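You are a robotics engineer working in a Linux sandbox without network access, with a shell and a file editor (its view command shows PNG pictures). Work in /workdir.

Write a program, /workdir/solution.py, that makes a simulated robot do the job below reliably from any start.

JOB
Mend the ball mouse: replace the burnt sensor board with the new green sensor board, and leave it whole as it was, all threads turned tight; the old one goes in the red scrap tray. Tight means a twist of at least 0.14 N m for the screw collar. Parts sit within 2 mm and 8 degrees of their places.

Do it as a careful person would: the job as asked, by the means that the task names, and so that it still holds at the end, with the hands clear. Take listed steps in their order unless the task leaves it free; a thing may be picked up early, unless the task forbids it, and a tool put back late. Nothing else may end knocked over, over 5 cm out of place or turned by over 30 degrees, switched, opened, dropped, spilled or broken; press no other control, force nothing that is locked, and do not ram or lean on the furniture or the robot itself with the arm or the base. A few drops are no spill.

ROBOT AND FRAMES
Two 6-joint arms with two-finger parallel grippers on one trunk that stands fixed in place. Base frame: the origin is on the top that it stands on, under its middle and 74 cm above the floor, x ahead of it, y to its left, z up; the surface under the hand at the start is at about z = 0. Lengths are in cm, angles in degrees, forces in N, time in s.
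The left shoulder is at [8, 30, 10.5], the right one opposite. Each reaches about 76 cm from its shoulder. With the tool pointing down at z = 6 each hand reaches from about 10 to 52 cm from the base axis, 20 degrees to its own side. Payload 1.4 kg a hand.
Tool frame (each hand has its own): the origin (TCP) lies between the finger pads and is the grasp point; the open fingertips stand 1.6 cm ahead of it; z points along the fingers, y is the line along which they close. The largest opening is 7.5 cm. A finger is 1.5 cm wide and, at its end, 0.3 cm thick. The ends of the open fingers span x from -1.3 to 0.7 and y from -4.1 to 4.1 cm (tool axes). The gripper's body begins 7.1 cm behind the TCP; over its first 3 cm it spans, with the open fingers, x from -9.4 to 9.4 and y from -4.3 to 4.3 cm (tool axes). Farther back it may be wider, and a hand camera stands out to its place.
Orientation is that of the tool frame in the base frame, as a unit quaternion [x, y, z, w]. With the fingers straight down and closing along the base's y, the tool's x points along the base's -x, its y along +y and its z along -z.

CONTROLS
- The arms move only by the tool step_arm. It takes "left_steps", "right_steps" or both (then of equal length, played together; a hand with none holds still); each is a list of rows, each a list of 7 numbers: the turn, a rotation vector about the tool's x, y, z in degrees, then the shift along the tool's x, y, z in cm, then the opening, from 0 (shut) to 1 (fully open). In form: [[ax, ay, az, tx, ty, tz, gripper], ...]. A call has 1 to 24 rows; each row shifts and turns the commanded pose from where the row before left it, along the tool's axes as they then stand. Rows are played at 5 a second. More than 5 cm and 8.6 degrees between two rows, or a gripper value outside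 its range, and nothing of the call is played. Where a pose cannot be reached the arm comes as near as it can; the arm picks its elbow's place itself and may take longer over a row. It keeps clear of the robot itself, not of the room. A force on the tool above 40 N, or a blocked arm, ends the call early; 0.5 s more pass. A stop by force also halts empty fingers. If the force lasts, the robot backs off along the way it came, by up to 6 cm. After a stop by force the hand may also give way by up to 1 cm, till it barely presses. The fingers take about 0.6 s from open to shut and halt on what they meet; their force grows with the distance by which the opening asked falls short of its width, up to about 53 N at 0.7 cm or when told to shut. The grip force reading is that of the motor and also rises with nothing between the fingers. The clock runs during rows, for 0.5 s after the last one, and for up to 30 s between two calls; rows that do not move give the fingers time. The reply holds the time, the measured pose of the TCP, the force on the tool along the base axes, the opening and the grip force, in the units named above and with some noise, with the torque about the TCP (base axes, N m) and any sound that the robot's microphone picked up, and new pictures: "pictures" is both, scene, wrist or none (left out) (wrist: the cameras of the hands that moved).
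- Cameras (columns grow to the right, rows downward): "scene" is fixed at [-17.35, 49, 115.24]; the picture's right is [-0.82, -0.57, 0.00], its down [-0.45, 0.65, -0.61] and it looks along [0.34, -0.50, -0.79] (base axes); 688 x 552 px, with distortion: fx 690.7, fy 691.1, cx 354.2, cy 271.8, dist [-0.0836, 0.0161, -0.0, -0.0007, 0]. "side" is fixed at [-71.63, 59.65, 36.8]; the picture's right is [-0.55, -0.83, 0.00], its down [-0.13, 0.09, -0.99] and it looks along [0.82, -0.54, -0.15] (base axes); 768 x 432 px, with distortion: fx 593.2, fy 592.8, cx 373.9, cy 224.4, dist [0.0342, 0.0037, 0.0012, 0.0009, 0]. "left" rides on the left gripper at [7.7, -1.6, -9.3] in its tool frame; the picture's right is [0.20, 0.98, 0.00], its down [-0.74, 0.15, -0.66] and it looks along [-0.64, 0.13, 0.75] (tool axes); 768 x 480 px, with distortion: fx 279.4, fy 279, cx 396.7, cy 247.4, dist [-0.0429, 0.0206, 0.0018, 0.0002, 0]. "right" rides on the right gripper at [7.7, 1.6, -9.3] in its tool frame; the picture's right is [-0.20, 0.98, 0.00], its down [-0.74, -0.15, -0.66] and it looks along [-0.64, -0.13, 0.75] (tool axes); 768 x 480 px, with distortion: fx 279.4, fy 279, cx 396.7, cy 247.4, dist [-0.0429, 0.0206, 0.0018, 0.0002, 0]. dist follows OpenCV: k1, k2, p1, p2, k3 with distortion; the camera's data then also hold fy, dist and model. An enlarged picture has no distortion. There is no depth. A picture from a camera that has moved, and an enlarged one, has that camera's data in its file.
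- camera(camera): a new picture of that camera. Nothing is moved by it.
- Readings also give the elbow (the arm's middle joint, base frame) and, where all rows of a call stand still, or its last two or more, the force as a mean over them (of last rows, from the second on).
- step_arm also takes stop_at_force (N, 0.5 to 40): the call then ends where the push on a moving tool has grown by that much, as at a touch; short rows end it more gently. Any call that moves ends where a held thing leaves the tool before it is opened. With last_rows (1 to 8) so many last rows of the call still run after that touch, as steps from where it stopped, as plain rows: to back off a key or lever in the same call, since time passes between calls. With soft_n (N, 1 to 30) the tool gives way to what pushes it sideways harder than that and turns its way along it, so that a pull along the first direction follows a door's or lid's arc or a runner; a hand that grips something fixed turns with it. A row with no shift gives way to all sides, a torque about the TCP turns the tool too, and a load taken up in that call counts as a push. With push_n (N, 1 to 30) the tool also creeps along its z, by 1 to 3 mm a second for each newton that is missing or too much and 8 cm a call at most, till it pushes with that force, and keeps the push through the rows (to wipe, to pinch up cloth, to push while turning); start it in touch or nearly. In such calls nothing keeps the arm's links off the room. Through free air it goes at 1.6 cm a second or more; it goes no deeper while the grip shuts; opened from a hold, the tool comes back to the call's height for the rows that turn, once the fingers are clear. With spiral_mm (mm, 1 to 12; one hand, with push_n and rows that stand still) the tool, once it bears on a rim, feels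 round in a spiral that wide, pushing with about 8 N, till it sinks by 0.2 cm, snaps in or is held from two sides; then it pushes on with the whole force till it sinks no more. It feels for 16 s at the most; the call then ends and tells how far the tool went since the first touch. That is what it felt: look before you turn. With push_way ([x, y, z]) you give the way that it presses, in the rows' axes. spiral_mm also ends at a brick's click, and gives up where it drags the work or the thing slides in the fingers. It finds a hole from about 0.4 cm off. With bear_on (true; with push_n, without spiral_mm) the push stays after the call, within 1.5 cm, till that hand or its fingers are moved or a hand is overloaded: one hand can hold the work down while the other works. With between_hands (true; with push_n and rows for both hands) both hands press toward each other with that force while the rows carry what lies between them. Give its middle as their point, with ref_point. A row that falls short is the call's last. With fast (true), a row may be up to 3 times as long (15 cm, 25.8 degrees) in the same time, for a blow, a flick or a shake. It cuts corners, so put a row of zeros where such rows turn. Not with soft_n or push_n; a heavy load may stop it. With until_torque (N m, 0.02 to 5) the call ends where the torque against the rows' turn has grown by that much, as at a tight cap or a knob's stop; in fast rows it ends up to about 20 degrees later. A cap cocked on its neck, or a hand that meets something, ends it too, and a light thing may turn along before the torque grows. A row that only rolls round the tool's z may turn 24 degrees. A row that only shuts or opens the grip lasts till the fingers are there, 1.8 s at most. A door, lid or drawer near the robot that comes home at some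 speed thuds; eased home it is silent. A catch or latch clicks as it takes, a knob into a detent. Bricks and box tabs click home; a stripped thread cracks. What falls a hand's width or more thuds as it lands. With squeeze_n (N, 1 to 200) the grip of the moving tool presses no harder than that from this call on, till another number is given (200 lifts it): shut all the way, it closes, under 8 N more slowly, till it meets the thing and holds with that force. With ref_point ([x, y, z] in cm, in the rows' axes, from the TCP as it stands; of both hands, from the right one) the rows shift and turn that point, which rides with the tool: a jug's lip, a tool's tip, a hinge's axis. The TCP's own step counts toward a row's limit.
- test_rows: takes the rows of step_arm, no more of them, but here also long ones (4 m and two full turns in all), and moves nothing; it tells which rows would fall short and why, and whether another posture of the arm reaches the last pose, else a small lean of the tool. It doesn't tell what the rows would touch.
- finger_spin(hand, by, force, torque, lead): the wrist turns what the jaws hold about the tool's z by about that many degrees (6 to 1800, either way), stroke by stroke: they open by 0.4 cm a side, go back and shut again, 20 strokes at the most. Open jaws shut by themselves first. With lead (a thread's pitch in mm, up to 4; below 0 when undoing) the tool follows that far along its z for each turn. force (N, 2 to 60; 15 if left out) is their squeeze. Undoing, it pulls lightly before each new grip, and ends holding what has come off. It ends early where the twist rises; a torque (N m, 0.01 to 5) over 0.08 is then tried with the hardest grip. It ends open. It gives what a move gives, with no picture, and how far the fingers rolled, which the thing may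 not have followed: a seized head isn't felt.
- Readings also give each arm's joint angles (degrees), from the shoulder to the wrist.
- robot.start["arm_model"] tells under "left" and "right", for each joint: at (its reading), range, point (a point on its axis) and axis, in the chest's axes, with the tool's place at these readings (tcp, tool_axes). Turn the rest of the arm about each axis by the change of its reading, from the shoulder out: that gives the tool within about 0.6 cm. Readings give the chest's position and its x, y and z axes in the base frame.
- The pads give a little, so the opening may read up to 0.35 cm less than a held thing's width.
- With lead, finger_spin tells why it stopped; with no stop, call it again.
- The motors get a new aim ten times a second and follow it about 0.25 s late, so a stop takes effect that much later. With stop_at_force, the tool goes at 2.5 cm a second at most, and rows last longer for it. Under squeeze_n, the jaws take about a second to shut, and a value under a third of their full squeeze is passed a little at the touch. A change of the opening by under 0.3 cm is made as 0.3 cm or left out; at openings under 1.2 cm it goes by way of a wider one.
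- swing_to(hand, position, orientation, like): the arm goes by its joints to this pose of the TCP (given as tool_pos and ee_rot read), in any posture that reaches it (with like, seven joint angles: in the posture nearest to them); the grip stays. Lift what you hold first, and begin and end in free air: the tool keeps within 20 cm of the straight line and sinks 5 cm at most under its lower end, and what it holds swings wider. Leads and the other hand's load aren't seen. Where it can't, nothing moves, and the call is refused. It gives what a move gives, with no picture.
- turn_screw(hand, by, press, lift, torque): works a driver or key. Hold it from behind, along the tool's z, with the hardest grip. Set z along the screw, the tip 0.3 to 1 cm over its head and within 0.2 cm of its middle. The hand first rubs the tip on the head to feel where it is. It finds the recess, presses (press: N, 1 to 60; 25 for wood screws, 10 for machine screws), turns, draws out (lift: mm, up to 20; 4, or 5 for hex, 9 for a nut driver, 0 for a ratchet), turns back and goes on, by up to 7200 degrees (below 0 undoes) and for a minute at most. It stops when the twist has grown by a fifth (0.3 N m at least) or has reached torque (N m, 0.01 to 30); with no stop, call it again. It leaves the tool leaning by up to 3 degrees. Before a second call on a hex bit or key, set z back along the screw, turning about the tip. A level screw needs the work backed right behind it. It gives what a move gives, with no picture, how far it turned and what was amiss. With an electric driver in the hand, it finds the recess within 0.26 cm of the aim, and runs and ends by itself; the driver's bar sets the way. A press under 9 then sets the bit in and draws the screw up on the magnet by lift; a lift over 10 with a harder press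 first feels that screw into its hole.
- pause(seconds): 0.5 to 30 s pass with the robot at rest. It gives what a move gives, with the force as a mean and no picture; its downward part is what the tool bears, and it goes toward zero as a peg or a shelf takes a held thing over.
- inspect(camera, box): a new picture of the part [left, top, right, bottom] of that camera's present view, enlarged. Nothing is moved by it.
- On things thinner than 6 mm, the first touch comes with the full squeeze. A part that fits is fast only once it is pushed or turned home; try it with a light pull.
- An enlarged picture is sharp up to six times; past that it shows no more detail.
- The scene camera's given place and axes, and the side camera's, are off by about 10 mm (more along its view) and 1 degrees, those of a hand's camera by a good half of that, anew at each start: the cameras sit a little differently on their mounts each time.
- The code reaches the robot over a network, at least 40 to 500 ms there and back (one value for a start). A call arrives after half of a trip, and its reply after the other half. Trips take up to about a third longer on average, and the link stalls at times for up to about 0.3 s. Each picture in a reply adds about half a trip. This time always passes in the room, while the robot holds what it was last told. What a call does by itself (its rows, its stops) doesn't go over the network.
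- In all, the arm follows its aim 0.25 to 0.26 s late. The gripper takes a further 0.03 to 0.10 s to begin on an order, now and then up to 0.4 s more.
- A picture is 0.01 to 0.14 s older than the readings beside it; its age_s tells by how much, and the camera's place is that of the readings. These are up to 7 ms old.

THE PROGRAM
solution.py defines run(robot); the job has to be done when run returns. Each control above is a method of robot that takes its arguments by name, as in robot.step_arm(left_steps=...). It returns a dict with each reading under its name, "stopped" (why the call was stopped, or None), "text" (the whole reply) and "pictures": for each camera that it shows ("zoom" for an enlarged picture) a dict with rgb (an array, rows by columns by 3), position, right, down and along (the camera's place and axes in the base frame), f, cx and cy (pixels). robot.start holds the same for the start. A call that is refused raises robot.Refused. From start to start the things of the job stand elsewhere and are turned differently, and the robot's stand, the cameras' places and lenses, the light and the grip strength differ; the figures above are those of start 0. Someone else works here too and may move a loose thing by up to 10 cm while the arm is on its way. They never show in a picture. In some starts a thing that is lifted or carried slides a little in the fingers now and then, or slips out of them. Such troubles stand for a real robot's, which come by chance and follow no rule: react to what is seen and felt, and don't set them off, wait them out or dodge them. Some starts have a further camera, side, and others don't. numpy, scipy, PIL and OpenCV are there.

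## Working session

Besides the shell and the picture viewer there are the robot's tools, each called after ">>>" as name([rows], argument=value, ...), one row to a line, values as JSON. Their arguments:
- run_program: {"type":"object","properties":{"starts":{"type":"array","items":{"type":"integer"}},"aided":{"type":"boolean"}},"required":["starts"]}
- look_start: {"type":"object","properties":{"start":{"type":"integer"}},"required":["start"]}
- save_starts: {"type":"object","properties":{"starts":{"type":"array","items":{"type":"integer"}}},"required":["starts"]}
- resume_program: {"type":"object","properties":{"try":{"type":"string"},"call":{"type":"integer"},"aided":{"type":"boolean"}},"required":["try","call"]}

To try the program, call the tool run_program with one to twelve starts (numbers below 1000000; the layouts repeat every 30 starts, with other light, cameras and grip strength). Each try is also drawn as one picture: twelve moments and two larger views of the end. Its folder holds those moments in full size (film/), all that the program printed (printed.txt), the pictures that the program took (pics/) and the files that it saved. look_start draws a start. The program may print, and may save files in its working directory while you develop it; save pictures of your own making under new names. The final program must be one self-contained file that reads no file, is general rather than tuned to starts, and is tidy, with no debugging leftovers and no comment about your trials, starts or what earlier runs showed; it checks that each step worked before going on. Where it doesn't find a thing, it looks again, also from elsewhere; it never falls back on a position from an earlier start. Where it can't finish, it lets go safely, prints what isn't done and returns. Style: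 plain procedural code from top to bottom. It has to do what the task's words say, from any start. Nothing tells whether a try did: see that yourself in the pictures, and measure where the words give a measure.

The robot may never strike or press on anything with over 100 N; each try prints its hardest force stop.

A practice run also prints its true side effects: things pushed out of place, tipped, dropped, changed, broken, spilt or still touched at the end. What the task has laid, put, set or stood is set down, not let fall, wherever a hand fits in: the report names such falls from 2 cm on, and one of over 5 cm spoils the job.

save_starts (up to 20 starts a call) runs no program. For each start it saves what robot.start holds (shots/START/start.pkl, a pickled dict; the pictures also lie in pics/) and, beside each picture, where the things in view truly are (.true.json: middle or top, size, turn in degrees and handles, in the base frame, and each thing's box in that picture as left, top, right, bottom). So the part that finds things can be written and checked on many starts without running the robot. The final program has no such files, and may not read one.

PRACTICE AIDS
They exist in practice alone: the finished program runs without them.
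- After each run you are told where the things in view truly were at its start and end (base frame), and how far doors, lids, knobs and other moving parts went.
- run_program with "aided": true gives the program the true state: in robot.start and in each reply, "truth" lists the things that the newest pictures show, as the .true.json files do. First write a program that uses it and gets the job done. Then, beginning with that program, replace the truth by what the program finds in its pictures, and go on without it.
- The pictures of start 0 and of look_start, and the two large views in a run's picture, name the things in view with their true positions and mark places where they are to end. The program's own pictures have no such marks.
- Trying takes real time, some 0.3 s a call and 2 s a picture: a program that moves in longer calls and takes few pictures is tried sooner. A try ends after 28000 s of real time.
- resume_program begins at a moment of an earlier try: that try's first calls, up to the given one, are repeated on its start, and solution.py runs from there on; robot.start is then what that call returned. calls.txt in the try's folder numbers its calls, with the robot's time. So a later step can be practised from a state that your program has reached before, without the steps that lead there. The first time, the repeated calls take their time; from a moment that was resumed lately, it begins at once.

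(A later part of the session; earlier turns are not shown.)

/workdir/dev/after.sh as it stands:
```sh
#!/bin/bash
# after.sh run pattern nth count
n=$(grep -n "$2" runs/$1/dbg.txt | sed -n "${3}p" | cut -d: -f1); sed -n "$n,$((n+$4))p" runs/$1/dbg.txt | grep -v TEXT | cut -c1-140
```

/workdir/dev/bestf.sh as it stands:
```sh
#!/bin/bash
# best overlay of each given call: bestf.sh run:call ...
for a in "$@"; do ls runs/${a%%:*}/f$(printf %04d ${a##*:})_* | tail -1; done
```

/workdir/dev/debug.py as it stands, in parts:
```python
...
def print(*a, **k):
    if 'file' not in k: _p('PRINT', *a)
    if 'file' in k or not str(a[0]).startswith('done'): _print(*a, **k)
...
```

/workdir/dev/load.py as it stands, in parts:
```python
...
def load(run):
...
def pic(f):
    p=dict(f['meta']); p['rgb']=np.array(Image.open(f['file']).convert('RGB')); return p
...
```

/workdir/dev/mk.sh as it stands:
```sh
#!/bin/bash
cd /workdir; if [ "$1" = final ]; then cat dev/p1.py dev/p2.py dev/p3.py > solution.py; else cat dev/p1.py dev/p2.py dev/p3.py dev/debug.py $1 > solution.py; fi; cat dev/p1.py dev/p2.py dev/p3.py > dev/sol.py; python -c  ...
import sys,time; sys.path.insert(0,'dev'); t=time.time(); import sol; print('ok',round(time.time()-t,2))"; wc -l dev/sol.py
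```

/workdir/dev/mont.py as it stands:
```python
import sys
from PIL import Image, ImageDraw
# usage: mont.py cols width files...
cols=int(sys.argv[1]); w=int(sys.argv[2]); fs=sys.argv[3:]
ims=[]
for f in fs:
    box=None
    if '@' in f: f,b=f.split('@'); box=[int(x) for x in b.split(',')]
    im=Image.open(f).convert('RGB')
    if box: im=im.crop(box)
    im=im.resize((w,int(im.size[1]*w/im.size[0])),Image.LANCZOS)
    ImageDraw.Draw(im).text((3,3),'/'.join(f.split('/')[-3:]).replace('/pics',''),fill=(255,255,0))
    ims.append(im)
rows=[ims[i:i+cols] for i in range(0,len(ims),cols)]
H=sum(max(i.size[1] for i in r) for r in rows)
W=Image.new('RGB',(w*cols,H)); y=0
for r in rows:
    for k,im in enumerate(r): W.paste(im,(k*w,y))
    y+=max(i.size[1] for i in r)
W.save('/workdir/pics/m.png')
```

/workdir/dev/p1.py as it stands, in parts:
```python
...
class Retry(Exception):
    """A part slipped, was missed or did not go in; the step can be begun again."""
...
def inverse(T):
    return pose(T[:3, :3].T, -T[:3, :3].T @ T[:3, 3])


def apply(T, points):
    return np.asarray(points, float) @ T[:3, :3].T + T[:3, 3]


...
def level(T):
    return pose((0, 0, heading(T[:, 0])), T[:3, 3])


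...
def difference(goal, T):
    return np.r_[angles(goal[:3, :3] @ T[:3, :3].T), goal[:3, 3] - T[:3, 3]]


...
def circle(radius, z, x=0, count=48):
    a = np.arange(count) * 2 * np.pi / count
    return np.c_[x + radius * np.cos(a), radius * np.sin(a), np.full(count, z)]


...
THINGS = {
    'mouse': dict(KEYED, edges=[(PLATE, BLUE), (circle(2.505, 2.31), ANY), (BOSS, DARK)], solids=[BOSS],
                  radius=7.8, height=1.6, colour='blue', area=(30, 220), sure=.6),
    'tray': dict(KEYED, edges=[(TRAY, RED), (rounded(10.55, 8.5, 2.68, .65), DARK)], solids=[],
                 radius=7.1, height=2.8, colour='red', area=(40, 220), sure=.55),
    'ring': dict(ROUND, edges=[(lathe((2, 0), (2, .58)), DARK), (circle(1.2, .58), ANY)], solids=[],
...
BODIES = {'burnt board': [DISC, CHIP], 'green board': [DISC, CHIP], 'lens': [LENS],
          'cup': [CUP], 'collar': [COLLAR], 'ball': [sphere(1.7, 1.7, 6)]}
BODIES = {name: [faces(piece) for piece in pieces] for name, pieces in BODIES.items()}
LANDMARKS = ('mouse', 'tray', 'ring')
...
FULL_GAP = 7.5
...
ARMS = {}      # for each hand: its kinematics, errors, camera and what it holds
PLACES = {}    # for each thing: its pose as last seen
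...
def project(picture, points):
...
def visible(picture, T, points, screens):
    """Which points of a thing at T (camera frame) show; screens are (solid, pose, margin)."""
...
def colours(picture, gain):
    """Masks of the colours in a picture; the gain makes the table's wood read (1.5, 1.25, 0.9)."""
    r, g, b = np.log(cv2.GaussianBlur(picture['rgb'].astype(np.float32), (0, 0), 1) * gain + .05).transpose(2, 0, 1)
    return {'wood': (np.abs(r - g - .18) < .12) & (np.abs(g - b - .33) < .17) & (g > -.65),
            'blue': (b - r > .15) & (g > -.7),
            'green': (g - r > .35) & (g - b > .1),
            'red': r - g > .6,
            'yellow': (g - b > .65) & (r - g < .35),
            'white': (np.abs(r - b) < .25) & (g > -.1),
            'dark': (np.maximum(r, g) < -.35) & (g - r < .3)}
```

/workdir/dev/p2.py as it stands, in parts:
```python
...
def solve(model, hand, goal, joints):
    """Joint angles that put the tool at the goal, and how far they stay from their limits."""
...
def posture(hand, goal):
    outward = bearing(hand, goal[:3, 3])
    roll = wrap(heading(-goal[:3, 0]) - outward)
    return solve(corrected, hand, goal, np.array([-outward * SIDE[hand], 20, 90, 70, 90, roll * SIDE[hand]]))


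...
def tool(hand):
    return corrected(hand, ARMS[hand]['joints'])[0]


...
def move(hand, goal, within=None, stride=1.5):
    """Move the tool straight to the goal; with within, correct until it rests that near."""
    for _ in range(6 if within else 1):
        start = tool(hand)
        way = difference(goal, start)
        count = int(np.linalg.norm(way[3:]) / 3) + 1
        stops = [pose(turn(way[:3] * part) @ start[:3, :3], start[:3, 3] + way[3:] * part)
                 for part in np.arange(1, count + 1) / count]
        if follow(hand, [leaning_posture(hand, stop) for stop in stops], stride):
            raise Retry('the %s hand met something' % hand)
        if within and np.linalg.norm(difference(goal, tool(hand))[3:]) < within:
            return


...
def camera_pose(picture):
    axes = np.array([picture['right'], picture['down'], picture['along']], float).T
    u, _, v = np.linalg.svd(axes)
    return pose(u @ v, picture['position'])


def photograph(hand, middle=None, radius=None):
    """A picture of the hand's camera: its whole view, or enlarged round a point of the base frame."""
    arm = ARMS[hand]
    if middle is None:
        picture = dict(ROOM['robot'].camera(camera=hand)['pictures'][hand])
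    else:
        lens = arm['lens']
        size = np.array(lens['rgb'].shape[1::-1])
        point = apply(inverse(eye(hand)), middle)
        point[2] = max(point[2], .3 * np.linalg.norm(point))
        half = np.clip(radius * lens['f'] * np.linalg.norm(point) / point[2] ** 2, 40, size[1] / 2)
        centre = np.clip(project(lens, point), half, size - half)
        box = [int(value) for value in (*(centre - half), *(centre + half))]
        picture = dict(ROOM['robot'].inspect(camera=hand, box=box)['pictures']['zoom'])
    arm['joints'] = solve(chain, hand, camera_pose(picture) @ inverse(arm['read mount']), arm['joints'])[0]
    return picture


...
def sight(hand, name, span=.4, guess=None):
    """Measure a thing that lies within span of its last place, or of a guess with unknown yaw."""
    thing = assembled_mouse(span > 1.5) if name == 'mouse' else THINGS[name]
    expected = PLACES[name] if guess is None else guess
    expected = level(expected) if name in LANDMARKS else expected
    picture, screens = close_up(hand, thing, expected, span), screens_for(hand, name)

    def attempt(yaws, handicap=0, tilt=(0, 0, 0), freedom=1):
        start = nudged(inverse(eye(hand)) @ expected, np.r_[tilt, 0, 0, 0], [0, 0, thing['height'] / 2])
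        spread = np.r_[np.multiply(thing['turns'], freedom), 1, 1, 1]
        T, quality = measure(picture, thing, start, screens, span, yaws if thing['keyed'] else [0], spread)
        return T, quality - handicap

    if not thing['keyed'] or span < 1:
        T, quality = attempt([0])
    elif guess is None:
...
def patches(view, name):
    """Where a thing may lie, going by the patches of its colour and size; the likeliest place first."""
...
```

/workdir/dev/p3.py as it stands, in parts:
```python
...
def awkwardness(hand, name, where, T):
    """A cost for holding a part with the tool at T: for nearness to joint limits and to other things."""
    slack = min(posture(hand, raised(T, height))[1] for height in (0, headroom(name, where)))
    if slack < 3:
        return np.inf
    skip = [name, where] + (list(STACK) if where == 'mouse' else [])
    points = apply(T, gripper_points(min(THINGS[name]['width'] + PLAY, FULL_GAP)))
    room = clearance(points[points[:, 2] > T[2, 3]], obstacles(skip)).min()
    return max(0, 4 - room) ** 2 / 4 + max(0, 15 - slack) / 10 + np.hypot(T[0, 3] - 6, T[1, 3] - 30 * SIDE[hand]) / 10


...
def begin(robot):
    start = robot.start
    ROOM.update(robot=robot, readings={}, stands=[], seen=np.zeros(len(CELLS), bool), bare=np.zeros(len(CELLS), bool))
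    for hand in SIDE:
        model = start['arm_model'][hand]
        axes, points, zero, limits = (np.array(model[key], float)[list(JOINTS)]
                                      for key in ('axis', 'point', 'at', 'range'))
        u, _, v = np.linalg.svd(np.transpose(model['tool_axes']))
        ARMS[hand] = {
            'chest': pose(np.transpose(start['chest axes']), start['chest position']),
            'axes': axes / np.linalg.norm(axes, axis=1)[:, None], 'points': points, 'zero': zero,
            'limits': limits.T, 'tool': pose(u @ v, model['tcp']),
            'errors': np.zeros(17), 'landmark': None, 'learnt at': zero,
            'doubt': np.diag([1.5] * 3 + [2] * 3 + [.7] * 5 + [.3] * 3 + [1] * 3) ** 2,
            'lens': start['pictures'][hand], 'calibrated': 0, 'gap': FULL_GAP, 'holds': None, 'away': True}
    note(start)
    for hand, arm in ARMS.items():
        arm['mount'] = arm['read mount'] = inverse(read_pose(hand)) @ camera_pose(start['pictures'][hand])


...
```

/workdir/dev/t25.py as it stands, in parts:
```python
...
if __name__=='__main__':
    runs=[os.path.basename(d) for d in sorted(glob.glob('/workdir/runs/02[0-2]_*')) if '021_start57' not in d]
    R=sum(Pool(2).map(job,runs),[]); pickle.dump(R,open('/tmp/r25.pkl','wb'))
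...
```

View /workdir/pics/m.png

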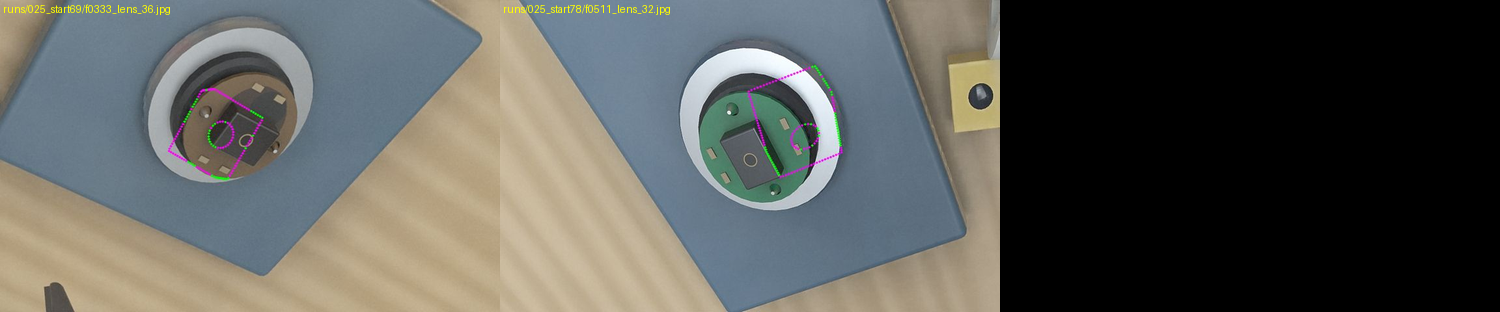

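```bash
cd /workdir/dev; cat > t27.py <<'E'
from replay import *
import collections
G=collections.defaultdict(list)
spots={'lens':[(.7,.6,1.07),(-.7,-.6,1.07),(.7,-.6,1.07),(-.7,.6,1.07)],'cup':S.circle(2.06,3.715,count=8),'green board':[(1.15,.6,.16),(-1.15,-.6,.16),(1.15,-.6,.16),(-1.15,.6,.16)],
 'burnt board':[(1.15,.6,.16),(-1.15,-.6,.16),(1.15,-.6,.16),(-1.15,.6,.16)],'ball':S.circle(.8,3.1,count=6),'collar':S.circle(1.86,5.9,count=8)}
for d in sorted(glob.glob('/workdir/runs/02[0-5]_*')):
    run=os.path.basename(d); st=sorted(glob.glob(d+'/state*'))
    if not st or '023' in run: continue
    A=pickle.load(open(st[0],'rb'))[0]; hands={}
    for l in open(d+'/dbg.txt'):
        m=re.match(r'\[(\d+) .*sight (\w+) ([a-z ]+) ([\d.]+) True',l)
        if m and float(m[4])>.7: hands[int(m[1])]=m[2]
    for f in load(run):
        if f['name'] in spots and f['q']>.8 and f['n'] in hands:
            p=pic(f); uv=S.project(p,S.apply(f['T1'],spots[f['name']])).round().astype(int)
            if (uv<0).any() or (uv>=np.array(p['rgb'].shape[1::-1])).any(): continue
            c=np.median(cv2.blur(p['rgb'],(5,5))[uv[:,1],uv[:,0]],axis=0)*A[hands[f['n']]]['gain']
            r,g,b=np.log(c+.05); G[f['name']].append((r-g,g-b,g))
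    # the wood in a whole view
    for j in sorted(glob.glob(d+'/pics/*_left.png'))[1:3]:
        im=cv2.GaussianBlur(np.array(Image.open(j).convert('RGB')).astype(np.float32),(0,0),1)*A['left']['gain']
        r,g,b=np.log(im+.05).transpose(2,0,1); m=(np.abs(r-g-.18)<.15)&(g-b>.16)&(g>-.65)
        G['wood'].append((np.median((r-g)[m]),np.percentile((g-b)[m],99),np.median(g[m])))
for k,v in G.items():
    v=np.array(v); print('%12s %d'%(k,len(v)),*[n+str(np.percentile(v[:,i],[0,5,50,95,100])) for i,n in enumerate(['r-g','g-b','g'])])
E
python t27.py
```

```text
 green board 153 r-g[-0.91 -0.84 -0.65 -0.43 -0.31] g-b[0.23 0.27 0.38 0.46 0.47] g[-0.8  -0.58 -0.3  -0.02  0.11]
      collar 294 r-g[-0.11 -0.06 -0.02  0.02  0.06] g-b[-0.06 -0.03  0.    0.03  0.05] g[-1.8  -1.67 -1.36 -0.87 -0.54]
        ball 133 r-g[0.62 0.83 1.   1.12 1.19] g-b[0.09 0.11 0.15 0.2  0.25] g[-1.3  -1.11 -0.82 -0.63 -0.51]
         cup 115 r-g[-0.03 -0.01  0.    0.02  0.18] g-b[0.05 0.06 0.07 0.1  0.3 ] g[-1.25 -0.05  0.26  0.5   0.69]
        lens 148 r-g[0.04 0.15 0.17 0.19 0.23] g-b[0.09 0.62 0.67 0.7  0.77] g[-0.96 -0.39  0.08  0.47  0.66]
 burnt board 75 r-g[-0.81 -0.57  0.22  0.28  0.3 ] g-b[0.07 0.14 0.28 0.38 0.44] g[-1.06 -0.9  -0.7  -0.32 -0.1 ]
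        wood 94 r-g[0.16 0.16 0.17 0.18 0.18] g-b[0.35 0.35 0.36 0.38 0.38] g[0.12 0.24 0.3  0.38 0.44]
```

```bash
cd /workdir/dev; python - <<'E'
def sub(f,a,b):
    s=open(f).read(); assert s.count(a)==1,(f,a,s.count(a)); open(f,'w').write(s.replace(a,b))
sub('p1.py',"(g - r > .35) & (g - b > .1)","(g - r > .25) & (g - b > .1)")
sub('p1.py',"'red': r - g > .6,","'red': r - g > .52,")
sub('p1.py',"(g - b > .65) & (r - g < .35)","(g - b > .52) & (r - g < .3)")
sub('p1.py',"(np.abs(r - b) < .25) & (g > -.1)","(np.abs(r - b - .07) < .2) & (g > -.35)")
sub('p2.py','''    expected = level(expected) if name in LANDMARKS else expected
''','''    expected = level(expected) if name in LANDMARKS else expected
    if not visible(ARMS[hand]['lens'], inverse(eye(hand)) @ expected, np.zeros((1, 3)), []).all():
        return False
''')
E
./mk.sh; cat > t28.py <<'E'
from replay import *
import collections
G=collections.defaultdict(list); miss=[]; extra=collections.defaultdict(list)
for d in sorted(glob.glob('/workdir/runs/02[0-2]_*')):
    run=os.path.basename(d); st=sorted(glob.glob(d+'/state*'))
    if not st: continue
    A=pickle.load(open(st[0],'rb'))[0]; F=[f for f in load(run) if f['name'] in S.BODIES and f['q']>.7]
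    idx=lambda path:int(os.path.basename(path).split('_')[0])
    for j in sorted(glob.glob(d+'/pics/*_left.json')+glob.glob(d+'/pics/*_right.json')):
        hand=j.split('_')[-1][:-5]; nxt=[f for f in F if idx(f['file'])>idx(j)]
        if idx(j)<12 or not nxt or idx(nxt[0]['file'])-idx(j)>1: continue
        p=json.load(open(j)); p['rgb']=np.array(Image.open(j[:-4]+'png').convert('RGB'))
        arm=A[hand]; S.ARMS.update(A)
        arm['joints']=S.solve(S.chain,hand,S.camera_pose(p)@S.inverse(arm['read mount']),S.posture(hand,S.camera_pose(p)@S.inverse(arm['read mount']))[0])[0]
        eye=S.eye(hand); S.PLACES.clear(); S.PLACES.update(nxt[0]['places']); held=nxt[0]['name']
        view=dict(picture=p,masks=S.colours(p,arm['gain']),eye=eye)
        scr=nxt[0]['screens']+[(s,nxt[0]['T1'],.3) for s in S.BODIES[held]]
        for name,T in list(S.PLACES.items()):
            if name==held or (name in S.BODIES and np.hypot(*(T-S.PLACES['mouse'])[:2,3])<1): continue
            th=S.THINGS[name]
            if S.visible(p,S.inverse(eye)@T,th['edges'][0][0],scr).mean()<.95: continue
            dist=np.linalg.norm((T-eye)[:3,3]); P=S.patches(view,name)
            if name in S.BODIES: P=P[:-1]
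            e=min([np.linalg.norm((q-T[:3,3])[:2]) for q in P],default=99)
            if dist<32 and not(name=='ring' and np.hypot(*(T-S.PLACES['ball'])[:2,3])<1): G[name].append(e); extra[name].append(len(P))
            if e>3 and dist<32 and name!='ring': miss.append((run,os.path.basename(j),name,round(dist),round(e,1)))
for k,v in G.items(): print(k,len(v),'found',np.mean(np.array(v)<3).round(2),np.percentile(v,[50,90]),'patches',np.mean(extra[k]).round(1))
print(miss[:30])
E
python t28.py; grep -E '^\[(20[3-9]|21[01]) ' ../runs/025_start75/dbg.txt; python - <<'E'
import json,glob
fs=sorted(glob.glob('/workdir/runs/025_start75/pics/*_zoom.json'))
from load import *
for f in load('025_start75'):
    if f['n'] in (175,182,189,210): print(f['n'],f['meta']['position'],f['meta']['along'])
E
```

```text
ok 0.42
1364 dev/sol.py
ring 10 found 0.7 [ 2.09 25.12] patches 1.0
green board 7 found 0.57 [2.6  3.43] patches 1.0
tray 8 found 1.0 [0.63 2.27] patches 1.0
mouse 13 found 1.0 [1.14 2.21] patches 1.0
cup 1 found 0.0 [3.91 3.91] patches 3.0
collar 8 found 0.88 [0.78 2.31] patches 1.0
ball 7 found 1.0 [0.23 0.71] patches 1.1
[('020_start31', '164_left.json', 'green board', 30, np.float64(3.6)), ('020_start33', '275_left.json', 'green board', 21, np.float64(3.3)), ('020_start36', '284_left.json', 'cup', 29, np.float64(3.9)), ('020_start42', '336_left.json', 'green board', 24, np.float64(3.2)), ('022_start59', '249_right.json', 'collar', 30, np.float64(3.1))]
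[203 270s] sight left ball 0.4 True q 0.95 [11.21 22.12  0.55] yaw -0.0 lean 0.0
[210 277s] sight left ball 0.4 True q 0.96 [11.2  22.11  0.53] yaw -0.0 lean 0.0
[211 280s] shut 0.0 0.0 F [ 0.1 -0.3  0.2]
175 [17.92 32.12 17.03] [-0.37 -0.74 -0.56]
182 [17.91 32.12 17.02] [-0.37 -0.74 -0.56]
189 [17.91 32.12 17.02] [-0.37 -0.74 -0.56]
210 [17.9  32.12 17.  ] [-0.37 -0.74 -0.56]
```

```bash
cd /workdir/dev; python - <<'E'
def sub(f,a,b):
    s=open(f).read(); assert s.count(a)==1,(f,a,s.count(a)); open(f,'w').write(s.replace(a,b))
sub('p2.py','''    for _ in range(6 if within else 1):
        start = tool(hand)''','''    for _ in range(6):
        start = tool(hand)''')
sub('p2.py','''        if within and np.linalg.norm(difference(goal, tool(hand))[3:]) < within:
            return
''','''        short = np.linalg.norm(difference(goal, tool(hand))[3:])
        if not within or short < within:
            return
    if short > 1.2:
        ARMS[hand]['barred'].append(goal)
        raise Retry('the %s hand cannot get there' % hand)
''')
sub('p3.py','''    if slack < 3:
        return np.inf
''','''    apart = [np.linalg.norm(difference(barred, T).reshape(2, 3), axis=1) for barred in ARMS[hand]['barred']]
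    if slack < 3 or any(angle < 50 and distance < 7 for angle, distance in apart):
        return np.inf
''')
sub('p3.py',"""'gap': FULL_GAP, 'holds': None, 'away': True}""","""'gap': FULL_GAP,
            'holds': None, 'away': True, 'barred': []}""")
E
./mk.sh dev/x3.py
```

```text
ok 0.2
1370 dev/sol.py
```

>>> run_program(starts=[69,70,75,78,79,81,82,84])

```text
start 69: the program ran to its end; ended at 600 s after 388 calls; force stops 0; side effects: none; picture: runs/026_start69/film.png
truly, at the start (base frame, cm): green sensor board middle [37.9, 19.2, 1.6], turned -103.0 degrees; red ball middle [30.8, -4.0, 6.7], turned -90.0 degrees; screw collar middle [30.8, -4.0, 4.6], turned -90.0 degrees; sensor rest middle [37.9, 19.2, 0.6], turned -103.0 degrees; scrap tray middle [26.7, -24.6, 1.4], turned -51.0 degrees; ball ring middle [28.8, 15.0, 0.3], turned -90.0 degrees; volume knob middle [33.8, 49.5, 0.8], turned -90.0 degrees; thumb nut middle [40.8, 53.5, 0.6], turned -90.0 degrees; mouse base middle [30.8, -4.0, 1.9], turned -90.0 degrees; leaflet middle [58.5, -3.2, 13.3], turned -85.0 degrees
truly, at the end (base frame, cm): green sensor board middle [37.9, 19.2, 1.6], turned -103.0 degrees; yellow lens middle [30.9, -4.1, 4.0], turned -89.0 degrees; bearing cup middle [15.6, -2.6, 1.9], turned -156.0 degrees; red ball middle [28.8, 15.0, 1.8], turned 133.0 degrees; screw collar middle [16.3, 3.3, 3.0], turned 126.0 degrees; burnt sensor board middle [30.9, -4.1, 3.7], turned -89.0 degrees; red scrap tray top [26.7, -24.6, 0.4], turned -51.0 degrees; scrap tray middle [26.7, -24.6, 1.4], turned -51.0 degrees; volume knob middle [33.8, 49.5, 0.8], turned -90.0 degrees; ball ring middle [28.8, 15.0, 0.3], turned -90.0 degrees; sensor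 rest middle [37.9, 19.2, 0.6], turned -103.0 degrees; thumb nut middle [40.8, 53.5, 0.6], turned -90.0 degrees; mouse base middle [30.9, -4.1, 1.9], turned -89.0 degrees; black ball seat middle [26.3, -74.0, 1.1], turned -94.0 degrees; screw vial middle [16.8, -74.0, 2.0], turned -84.0 degrees
once more: the ball slipped out
once more: the cup slipped out
stopped: the cup is not to be found; not done: take the cup off, take the lens off, put the burnt board in the tray, fit the green board, fit the lens, fit the cup, put the ball back, screw the collar tight
real time 801 cpu 155

start 70: the program ran to its end; ended at 502 s after 416 calls; force stops 0; side effects: none; picture: runs/026_start70/film.png
truly, at the start (base frame, cm): green sensor board middle [32.0, 28.2, 1.6], turned -94.0 degrees; red ball middle [25.8, 6.0, 6.7], turned -90.0 degrees; screw collar middle [25.8, 6.0, 4.6], turned -90.0 degrees; red scrap tray top [23.7, -11.0, 0.4], turned -78.0 degrees; sensor rest middle [32.0, 28.2, 0.6], turned -94.0 degrees; ball ring middle [23.8, 25.0, 0.3], turned -90.0 degrees; leaflet middle [52.3, 12.5, 13.3], turned -94.0 degrees; scrap tray middle [23.7, -11.0, 1.4], turned -78.0 degrees; mouse base middle [25.8, 6.0, 1.9], turned -90.0 degrees
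truly, at the end (base frame, cm): green sensor board middle [30.0, 30.9, 2.9], turned -157.0 degrees; yellow lens middle [33.8, 14.0, 0.5], turned -90.0 degrees; bearing cup middle [23.1, 38.8, 1.9], turned -1.0 degrees; red ball middle [23.8, 25.0, 1.8], turned -61.0 degrees; screw collar middle [27.4, 32.1, 2.9], turned 52.0 degrees; burnt sensor board middle [23.7, -11.0, 0.8], turned -168.0 degrees; red scrap tray top [23.7, -11.0, 0.4], turned -78.0 degrees; ball ring middle [23.8, 25.0, 0.3], turned -90.0 degrees; sensor rest middle [32.0, 28.2, 0.6], turned -94.0 degrees; scrap tray middle [23.7, -11.0, 1.4], turned -78.0 degrees; mouse base middle [25.9, 6.1, 1.9], turned -89.0 degrees; leaflet middle [52.3, 12.5, 13.3], turned -94.0 degrees; black ball seat middle [21.3, -64.0, 1.1], turned -94.0 degrees
once more: the collar slipped out
once more: the lens slipped out
stopped: the green board is not to be found; not done: fit the green board, fit the lens, fit the cup, put the ball back, screw the collar tight
real time 736 cpu 149

start 75: the program ran to its end; ended at 345 s after 268 calls; force stops 0; side effects: none; picture: runs/026_start75/film.png
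truly, at the start (base frame, cm): green sensor board middle [35.5, 19.3, 1.6], turned -91.0 degrees; red ball middle [30.8, 6.0, 6.7], turned -90.0 degrees; screw collar middle [30.8, 6.0, 4.6], turned -90.0 degrees; red scrap tray top [26.5, -15.9, 0.4], turned -79.0 degrees; sensor rest middle [35.5, 19.3, 0.6], turned -91.0 degrees; ball ring middle [28.8, 25.0, 0.3], turned -90.0 degrees; scrap tray middle [26.5, -15.9, 1.4], turned -79.0 degrees; mouse base middle [30.8, 6.0, 1.9], turned -90.0 degrees; leaflet middle [57.1, 7.5, 13.3], turned -97.0 degrees; volume knob middle [33.8, 59.5, 0.8], turned -90.0 degrees; thumb nut middle [40.8, 63.5, 0.6], turned -90.0 degrees; black ball seat middle [26.3, -64.0, 1.1], turned -94.0 degrees; screw vial middle [16.8, -64.0, 2.0], turned -84.0 degrees
truly, at the end (base frame, cm): green sensor board middle [35.5, 19.3, 1.6], turned -91.0 degrees; yellow lens middle [30.8, 6.0, 4.0], turned -90.0 degrees; bearing cup middle [30.8, 6.0, 4.2], turned -90.0 degrees; red ball middle [22.3, 13.1, 1.7], turned 15.0 degrees; screw collar middle [18.0, 11.4, 3.0], turned -164.0 degrees; red scrap tray top [26.5, -15.9, 0.4], turned -79.0 degrees; ball ring middle [28.8, 25.0, 0.3], turned -90.0 degrees; sensor rest middle [35.5, 19.3, 0.6], turned -91.0 degrees; scrap tray middle [26.5, -15.9, 1.4], turned -79.0 degrees; mouse base middle [30.8, 6.0, 1.9], turned -90.0 degrees; volume knob middle [33.8, 59.5, 0.8], turned -90.0 degrees; black ball seat middle [26.3, -64.0, 1.1], turned -94.0 degrees; screw vial middle [16.8, -64.0, 2.0], turned -84.0 degrees; thumb nut middle [40.8, 63.5, 0.6], turned -90.0 degrees; leaflet middle [57.1, 7.5, 13.3], turned -97.0 degrees
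once more: the collar slipped out
once more: the ball slipped out
once more: the ball was not where it was expected
once more: the ball was not where it was expected
once more: the ball was not where it was expected
once more: the ball was not where it was expected
once more: the ball was not where it was expected
once more: the ball was not where it was expected
once more: the ball was not where it was expected
stopped: a step failed again and again; not done: put the ball on its ring, take the cup off, take the lens off, put the burnt board in the tray, fit the green board, fit the lens, fit the cup, put the ball back, screw the collar tight
real time 438 cpu 29

start 78: the program ran to its end; ended at 708 s after 720 calls; force stops 0; side effects: none; picture: runs/026_start78/film.png
truly, at the start (base frame, cm): green sensor board middle [38.4, 4.9, 1.6], turned -61.0 degrees; red ball middle [30.8, -9.0, 6.7], turned -90.0 degrees; screw collar middle [30.8, -9.0, 4.6], turned -90.0 degrees; red scrap tray top [35.1, -37.4, 0.4], turned -64.0 degrees; scrap tray middle [35.1, -37.4, 1.4], turned -64.0 degrees; volume knob middle [33.8, 44.5, 0.8], turned -90.0 degrees; thumb nut middle [40.8, 48.5, 0.6], turned -90.0 degrees; leaflet middle [58.5, -13.6, 13.3], turned -101.0 degrees; ball ring middle [28.8, 10.0, 0.3], turned -90.0 degrees; mouse base middle [30.8, -9.0, 1.9], turned -90.0 degrees; sensor rest middle [38.4, 4.9, 0.6], turned -61.0 degrees; switch plate middle [40.3, 68.5, 1.4], turned -90.0 degrees; plate rest middle [40.3, 68.5, 0.6], turned -90.0 degrees
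truly, at the end (base frame, cm): green sensor board middle [30.8, -9.0, 3.7], turned -90.0 degrees; red ball middle [30.8, -9.0, 6.7], turned 59.0 degrees; screw collar middle [30.8, -9.0, 4.6], turned 71.0 degrees; burnt sensor board middle [34.9, -37.5, 0.8], turned 86.0 degrees; red scrap tray top [35.1, -37.4, 0.4], turned -64.0 degrees; scrap tray middle [35.1, -37.4, 1.4], turned -64.0 degrees; volume knob middle [33.8, 44.5, 0.8], turned -90.0 degrees; thumb nut middle [40.8, 48.5, 0.6], turned -90.0 degrees; ball ring middle [28.8, 10.0, 0.3], turned -90.0 degrees; mouse base middle [30.8, -9.0, 1.9], turned -90.0 degrees; sensor rest middle [38.4, 4.9, 0.6], turned -61.0 degrees; leaflet middle [58.5, -13.6, 13.3], turned -101.0 degrees; switch plate middle [40.3, 68.5, 1.4], turned -90.0 degrees; plate rest middle [40.3, 68.5, 0.6], turned -90.0 degrees
once more: the collar slipped out
once more: the ball slipped out
once more: the cup slipped out
once more: the burnt board slipped out
once more: the green board slipped out
once more: the lens was not where it was expected
once more: the lens slipped out
real time 960 cpu 68

start 79: the program ran to its end; ended at 341 s after 218 calls; force stops 0; side effects: none; picture: runs/026_start79/film.png
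truly, at the start (base frame, cm): green sensor board middle [32.3, 26.4, 1.6], turned -100.0 degrees; red ball middle [25.8, 6.0, 6.7], turned -90.0 degrees; screw collar middle [25.8, 6.0, 4.6], turned -90.0 degrees; sensor rest middle [32.3, 26.4, 0.6], turned -100.0 degrees; scrap tray middle [27.3, -22.3, 1.4], turned -114.0 degrees; ball ring middle [23.8, 25.0, 0.3], turned -90.0 degrees; leaflet middle [52.1, 11.8, 13.3], turned -87.0 degrees; mouse base middle [25.8, 6.0, 1.9], turned -90.0 degrees
truly, at the end (base frame, cm): green sensor board middle [32.3, 26.4, 1.6], turned -100.0 degrees; bearing cup middle [25.8, 6.0, 4.2], turned -89.0 degrees; red ball middle [25.8, 6.0, 6.7], turned -87.0 degrees; screw collar middle [26.5, 18.1, 3.0], turned -100.0 degrees; red scrap tray top [27.3, -22.3, 0.4], turned -114.0 degrees; ball ring middle [23.8, 25.0, 0.3], turned -90.0 degrees; sensor rest middle [32.3, 26.4, 0.6], turned -100.0 degrees; scrap tray middle [27.3, -22.3, 1.4], turned -114.0 degrees; mouse base middle [25.8, 5.9, 1.9], turned -89.0 degrees; leaflet middle [52.1, 11.8, 13.3], turned -87.0 degrees; black ball seat middle [21.3, -64.0, 1.1], turned -94.0 degrees; screw vial middle [11.8, -64.0, 2.0], turned -84.0 degrees
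once more: the collar slipped out
stopped: the collar is not to be found; not done: take the collar off, put the ball on its ring, take the cup off, take the lens off, put the burnt board in the tray, fit the green board, fit the lens, fit the cup, put the ball back, screw the collar tight
real time 489 cpu 80

start 81: the program ran to its end; ended at 769 s after 502 calls; force stops 0; side effects: none; picture: runs/026_start81/film.png
truly, at the start (base frame, cm): green sensor board middle [35.9, 22.3, 1.6], turned -109.0 degrees; red ball middle [30.8, 1.0, 6.7], turned -90.0 degrees; screw collar middle [30.8, 1.0, 4.6], turned -90.0 degrees; red scrap tray top [38.8, -17.6, 0.4], turned -72.0 degrees; sensor rest middle [35.9, 22.3, 0.6], turned -109.0 degrees; scrap tray middle [38.8, -17.6, 1.4], turned -72.0 degrees; ball ring middle [28.8, 20.0, 0.3], turned -90.0 degrees; volume knob middle [33.8, 54.5, 0.8], turned -90.0 degrees; leaflet middle [58.1, 7.7, 13.3], turned -96.0 degrees; thumb nut middle [40.8, 58.5, 0.6], turned -90.0 degrees; mouse base middle [30.8, 1.0, 1.9], turned -90.0 degrees; black ball seat middle [26.3, -69.0, 1.1], turned -94.0 degrees
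truly, at the end (base frame, cm): green sensor board middle [35.9, 22.3, 1.6], turned -109.0 degrees; yellow lens middle [22.1, -0.5, 1.1], turned -130.0 degrees; bearing cup middle [24.5, -9.0, 1.9], turned 33.0 degrees; red ball middle [28.8, 20.0, 1.8], turned -14.0 degrees; screw collar middle [17.0, 9.9, 3.0], turned -54.0 degrees; burnt sensor board middle [30.8, 0.9, 3.7], turned -89.0 degrees; red scrap tray top [38.8, -17.6, 0.4], turned -72.0 degrees; ball ring middle [28.8, 20.0, 0.3], turned -90.0 degrees; sensor rest middle [35.9, 22.3, 0.6], turned -109.0 degrees; scrap tray middle [38.8, -17.6, 1.4], turned -72.0 degrees; volume knob middle [33.8, 54.5, 0.8], turned -90.0 degrees; thumb nut middle [40.8, 58.5, 0.6], turned -90.0 degrees; mouse base middle [30.7, 0.9, 1.9], turned -89.0 degrees; black ball seat middle [26.3, -69.0, 1.1], turned -94.0 degrees; screw vial middle [16.8, -69.0, 2.0], turned -84.0 degrees; leaflet middle [58.1, 7.7, 13.3], turned -96.0 degrees
once more: the ball slipped out
once more: the cup slipped out
once more: the cup was not where it was expected
once more: the cup was not where it was expected
once more: the cup was not where it was expected
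once more: the lens slipped out
stopped: the lens is not to be found; not done: take the lens off, put the burnt board in the tray, fit the green board, fit the lens, fit the cup, put the ball back, screw the collar tight
real time 1039 cpu 240

start 82: the program ran to its end; ended at 793 s after 752 calls; force stops 0; side effects: none; picture: runs/026_start82/film.png
truly, at the start (base frame, cm): green sensor board middle [33.8, 6.6, 1.6], turned -73.0 degrees; red ball middle [25.8, -9.0, 6.7], turned -90.0 degrees; screw collar middle [25.8, -9.0, 4.6], turned -90.0 degrees; red scrap tray top [29.2, -27.1, 0.4], turned -114.0 degrees; scrap tray middle [29.2, -27.1, 1.4], turned -114.0 degrees; volume knob middle [28.8, 44.5, 0.8], turned -90.0 degrees; leaflet middle [51.6, -5.0, 13.3], turned -98.0 degrees; mouse base middle [25.8, -9.0, 1.9], turned -90.0 degrees; thumb nut middle [35.8, 48.5, 0.6], turned -90.0 degrees; sensor rest middle [33.8, 6.6, 0.6], turned -73.0 degrees; ball ring middle [23.8, 10.0, 0.3], turned -90.0 degrees; switch plate middle [35.3, 68.5, 1.4], turned -90.0 degrees; plate rest middle [35.3, 68.5, 0.6], turned -90.0 degrees
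truly, at the end (base frame, cm): green sensor board middle [25.8, -9.0, 3.7], turned -90.0 degrees; bearing cup middle [25.8, -9.1, 4.2], turned 110.0 degrees; red ball middle [25.8, -9.1, 6.7], turned -72.0 degrees; screw collar middle [25.8, -9.0, 4.6], turned 108.0 degrees; burnt sensor board middle [29.8, -25.6, 0.8], turned -83.0 degrees; red scrap tray top [29.7, -25.0, 0.4], turned -111.0 degrees; scrap tray middle [29.7, -25.0, 1.4], turned -111.0 degrees; volume knob middle [28.8, 44.5, 0.8], turned -90.0 degrees; thumb nut middle [35.8, 48.5, 0.6], turned -90.0 degrees; ball ring middle [23.8, 10.0, 0.3], turned -90.0 degrees; mouse base middle [25.8, -9.0, 1.9], turned -90.0 degrees; sensor rest middle [33.8, 6.6, 0.6], turned -73.0 degrees; leaflet middle [51.6, -5.0, 13.3], turned -98.0 degrees
once more: the collar slipped out
once more: the cup slipped out
once more: the burnt board slipped out
once more: the lens slipped out
once more: the ball slipped out
real time 1066 cpu 85

start 84: the program ran to its end; ended at 232 s after 196 calls; force stops 0; side effects: none; picture: runs/026_start84/film.png
truly, at the start (base frame, cm): green sensor board middle [37.3, 13.0, 1.6], turned -115.0 degrees; red ball middle [30.8, 1.0, 6.7], turned -90.0 degrees; screw collar middle [30.8, 1.0, 4.6], turned -90.0 degrees; red scrap tray top [33.1, -22.9, 0.4], turned -89.0 degrees; scrap tray middle [33.1, -22.9, 1.4], turned -89.0 degrees; ball ring middle [28.8, 20.0, 0.3], turned -90.0 degrees; sensor rest middle [37.3, 13.0, 0.6], turned -115.0 degrees; leaflet middle [56.1, 11.8, 13.3], turned -88.0 degrees; volume knob middle [33.8, 54.5, 0.8], turned -90.0 degrees; thumb nut middle [40.8, 58.5, 0.6], turned -90.0 degrees; mouse base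 middle [30.8, 1.0, 1.9], turned -90.0 degrees; black ball seat middle [26.3, -69.0, 1.1], turned -94.0 degrees
truly, at the end (base frame, cm): green sensor board middle [37.3, 13.0, 1.6], turned -115.0 degrees; bearing cup middle [30.7, 1.0, 4.2], turned -90.0 degrees; red ball middle [31.1, 54.9, 1.7], turned -147.0 degrees; screw collar middle [16.3, 9.4, 3.0], turned 68.0 degrees; red scrap tray top [33.1, -22.9, 0.4], turned -89.0 degrees; scrap tray middle [33.1, -22.9, 1.4], turned -89.0 degrees; ball ring middle [28.8, 20.0, 0.3], turned -90.0 degrees; sensor rest middle [37.3, 13.0, 0.6], turned -115.0 degrees; mouse base middle [30.7, 1.0, 1.9], turned -90.0 degrees; leaflet middle [56.1, 11.8, 13.3], turned -88.0 degrees; black ball seat middle [26.3, -69.0, 1.1], turned -94.0 degrees; screw vial middle [16.8, -69.0, 2.0], turned -84.0 degrees
once more: the ball slipped out
stopped: the ball is out of reach; not done: put the ball on its ring, take the cup off, take the lens off, put the burnt board in the tray, fit the green board, fit the lens, fit the cup, put the ball back, screw the collar tight
real time 327 cpu 20
```

```bash
cd /workdir; dev/after.sh 026_start75 'DROPPING ball' 1 16; echo; dev/after.sh 026_start84 'DROPPING ball' 1 30 | grep -v travel; echo; grep -E 'DROPP|SEARCHED|PRINT|let go|shut|STOPPED' runs/026_start70/dbg.txt | sed -n '6,40p' | cut -c1-130; for r in 026_start69:cup 026_start79:collar 026_start81:lens 026_start70:green; do d=${r%%:*}; p=${r##*:}; n=$(grep "DROPPING" runs/$d/dbg.txt | tail -1 | sed 's/\[\([0-9]*\).*/\1/'); ls runs/$d/f*_${p}_*.jpg | awk -v n=$n '{split($0,a,"/f"); c=substr(a[2],1,4)+0; if(c>n) print substr($0,length($0)-5,2), $0}' | sort -n | tail -1 | cut -d' ' -f2; done > /tmp/l.txt; python dev/mont.py 3 500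 $(cat /tmp/l.txt) $(dev/bestf.sh 026_start75:180 2>/dev/null) runs/026_start70/film/*11*
```

```text
[155 213s] DROPPING ball row 7 of 10 near 17.6
[158 220s] PRINT once more: the ball slipped out
[159 221s] let go [29.95 22.4  12.47] yaw -65.6 lean 0.6
[162 223s] sight left ball 2.5 False q 0.93 
[162 223s] sight left ball 2.5 False q 0.93 
[163 228s] travel left [21.64 13.54 16.12] goal [21.64 13.42 13.  ]
[165 228s] sight left ball 2.5 True q 0.77 [22.04 12.94 -0.17] yaw 0.0 lean 0.0
[165 228s] SEARCHED ball [22.04 12.94 -0.17] yaw 0.0 lean 0.0 False
[165 228s] GRASP ball ring left tilt 0 yaw 30
[167 234s] travel left [22.1  12.93  9.75] goal [22.12 12.99  7.83]
[168 234s] sight left ball 2.5 True q 0.74 [22.06 13.12 -0.15] yaw 0.0 lean 0.0
[170 236s] sight left ball 0.6 True q 0.65 [22.02 13.1  -0.17] yaw 0.0 lean 0.0
[177 244s] sight left ball 0.4 False q 0.46 
[178 244s] sight left ball 1.9 False q 0.47 
[181 248s] sight left ball 2.5 True q 0.76 [21.99 13.07 -0.11] yaw -0.0 lean 0.0
[181 248s] SEARCHED ball [21.99 13.07 -0.11] yaw -0.0 lean 0.0 False
[181 248s] PRINT once more: the ball was not where it was expected

[175 208s] DROPPING ball row 3 of 32 near 5.0
[178 214s] PRINT once more: the ball slipped out
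[179 215s] let go [31.31  5.76 12.82] yaw -60.1 lean 0.6
[182 216s] sight left ball 2.5 False q 0.44 
[183 216s] sight left ball 2.5 False q 0.43 
[184 216s] sight left ball 2.5 False q 0.62 
[185 216s] sight left ball 2.5 False q 0.57 
[188 222s] sight left ball 2.5 False q 0.60 
[189 222s] sight left ball 2.5 False q 0.38 
[192 226s] sight left ball 2.5 False q 0.34 
[195 228s] sight left ball 2.5 True q 0.79 [ 58.89 -10.41  -0.88] yaw -0.0 lean 0.0
[195 228s] SEARCHED ball [ 58.89 -10.41  -0.88] yaw -0.0 lean 0.0 False
[195 228s] PRINT stopped: the ball is out of reach; not done: put the ball on its ring, take the cup off, take the lens off, put the burnt b
[196 232s] errors [ 0.1   0.41 -0.68 -1.21 -0.15  2.55  0.42 -0.19  0.25  0.07 -0.33  0.    0.04 -0.09 31.49  0.57 90.13] [ 0.    0.48 -0.45
[196 232s] PRINT real time 327 cpu 20

[101 124s] shut 5.78 26.1 F [ 0.  -0.8 -0.4]
[122 134s] DROPPING collar row 4 of 17 near 11.8
[125 140s] PRINT once more: the collar slipped out
[126 141s] let go [30.25 17.37 14.51] yaw -62.1 lean 0.2
[205 255s] SEARCHED collar [44.5  -2.63  3.1 ] yaw -5.1 lean 29.3 False
[205 255s] PRINT done: take the collar off
[219 274s] shut 3.25 22.6 F [-0.9  1.2 -0.1]
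[242 291s] let go [23.78 25.43  0.23] yaw -60.1 lean 1.3
[245 292s] PRINT done: put the ball on its ring
[261 307s] shut 4.75 16.2 F [ 0.2 -1.4  0.7]
[285 325s] let go [22.89 39.11 -0.1 ] yaw 0.0 lean 0.4
[287 327s] PRINT done: take the cup off
[310 347s] shut 1.85 17.2 F [-0.3 -0.1 -0.3]
[319 352s] DROPPING lens row 5 of 7 near 13.3
[322 356s] PRINT once more: the lens slipped out
[323 358s] let go [34.78 16.19  9.84] yaw -89.7 lean 0.3
[329 365s] SEARCHED lens [33.74 14.28 -0.13] yaw -89.5 lean 0.4 False
[329 365s] PRINT done: take the lens off
[340 374s] shut 1.15 17.5 F [ 0.6 -1.   1.8]
[369 396s] let go [ 23.89 -11.11   0.46] yaw -167.6 lean 0.6
[372 397s] PRINT done: put the burnt board in the tray
[415 499s] PRINT stopped: the green board is not to be found; not done: fit the green board, fit the lens, fit the cup, put the ba
[416 502s] PRINT real time 736 cpu 149
```

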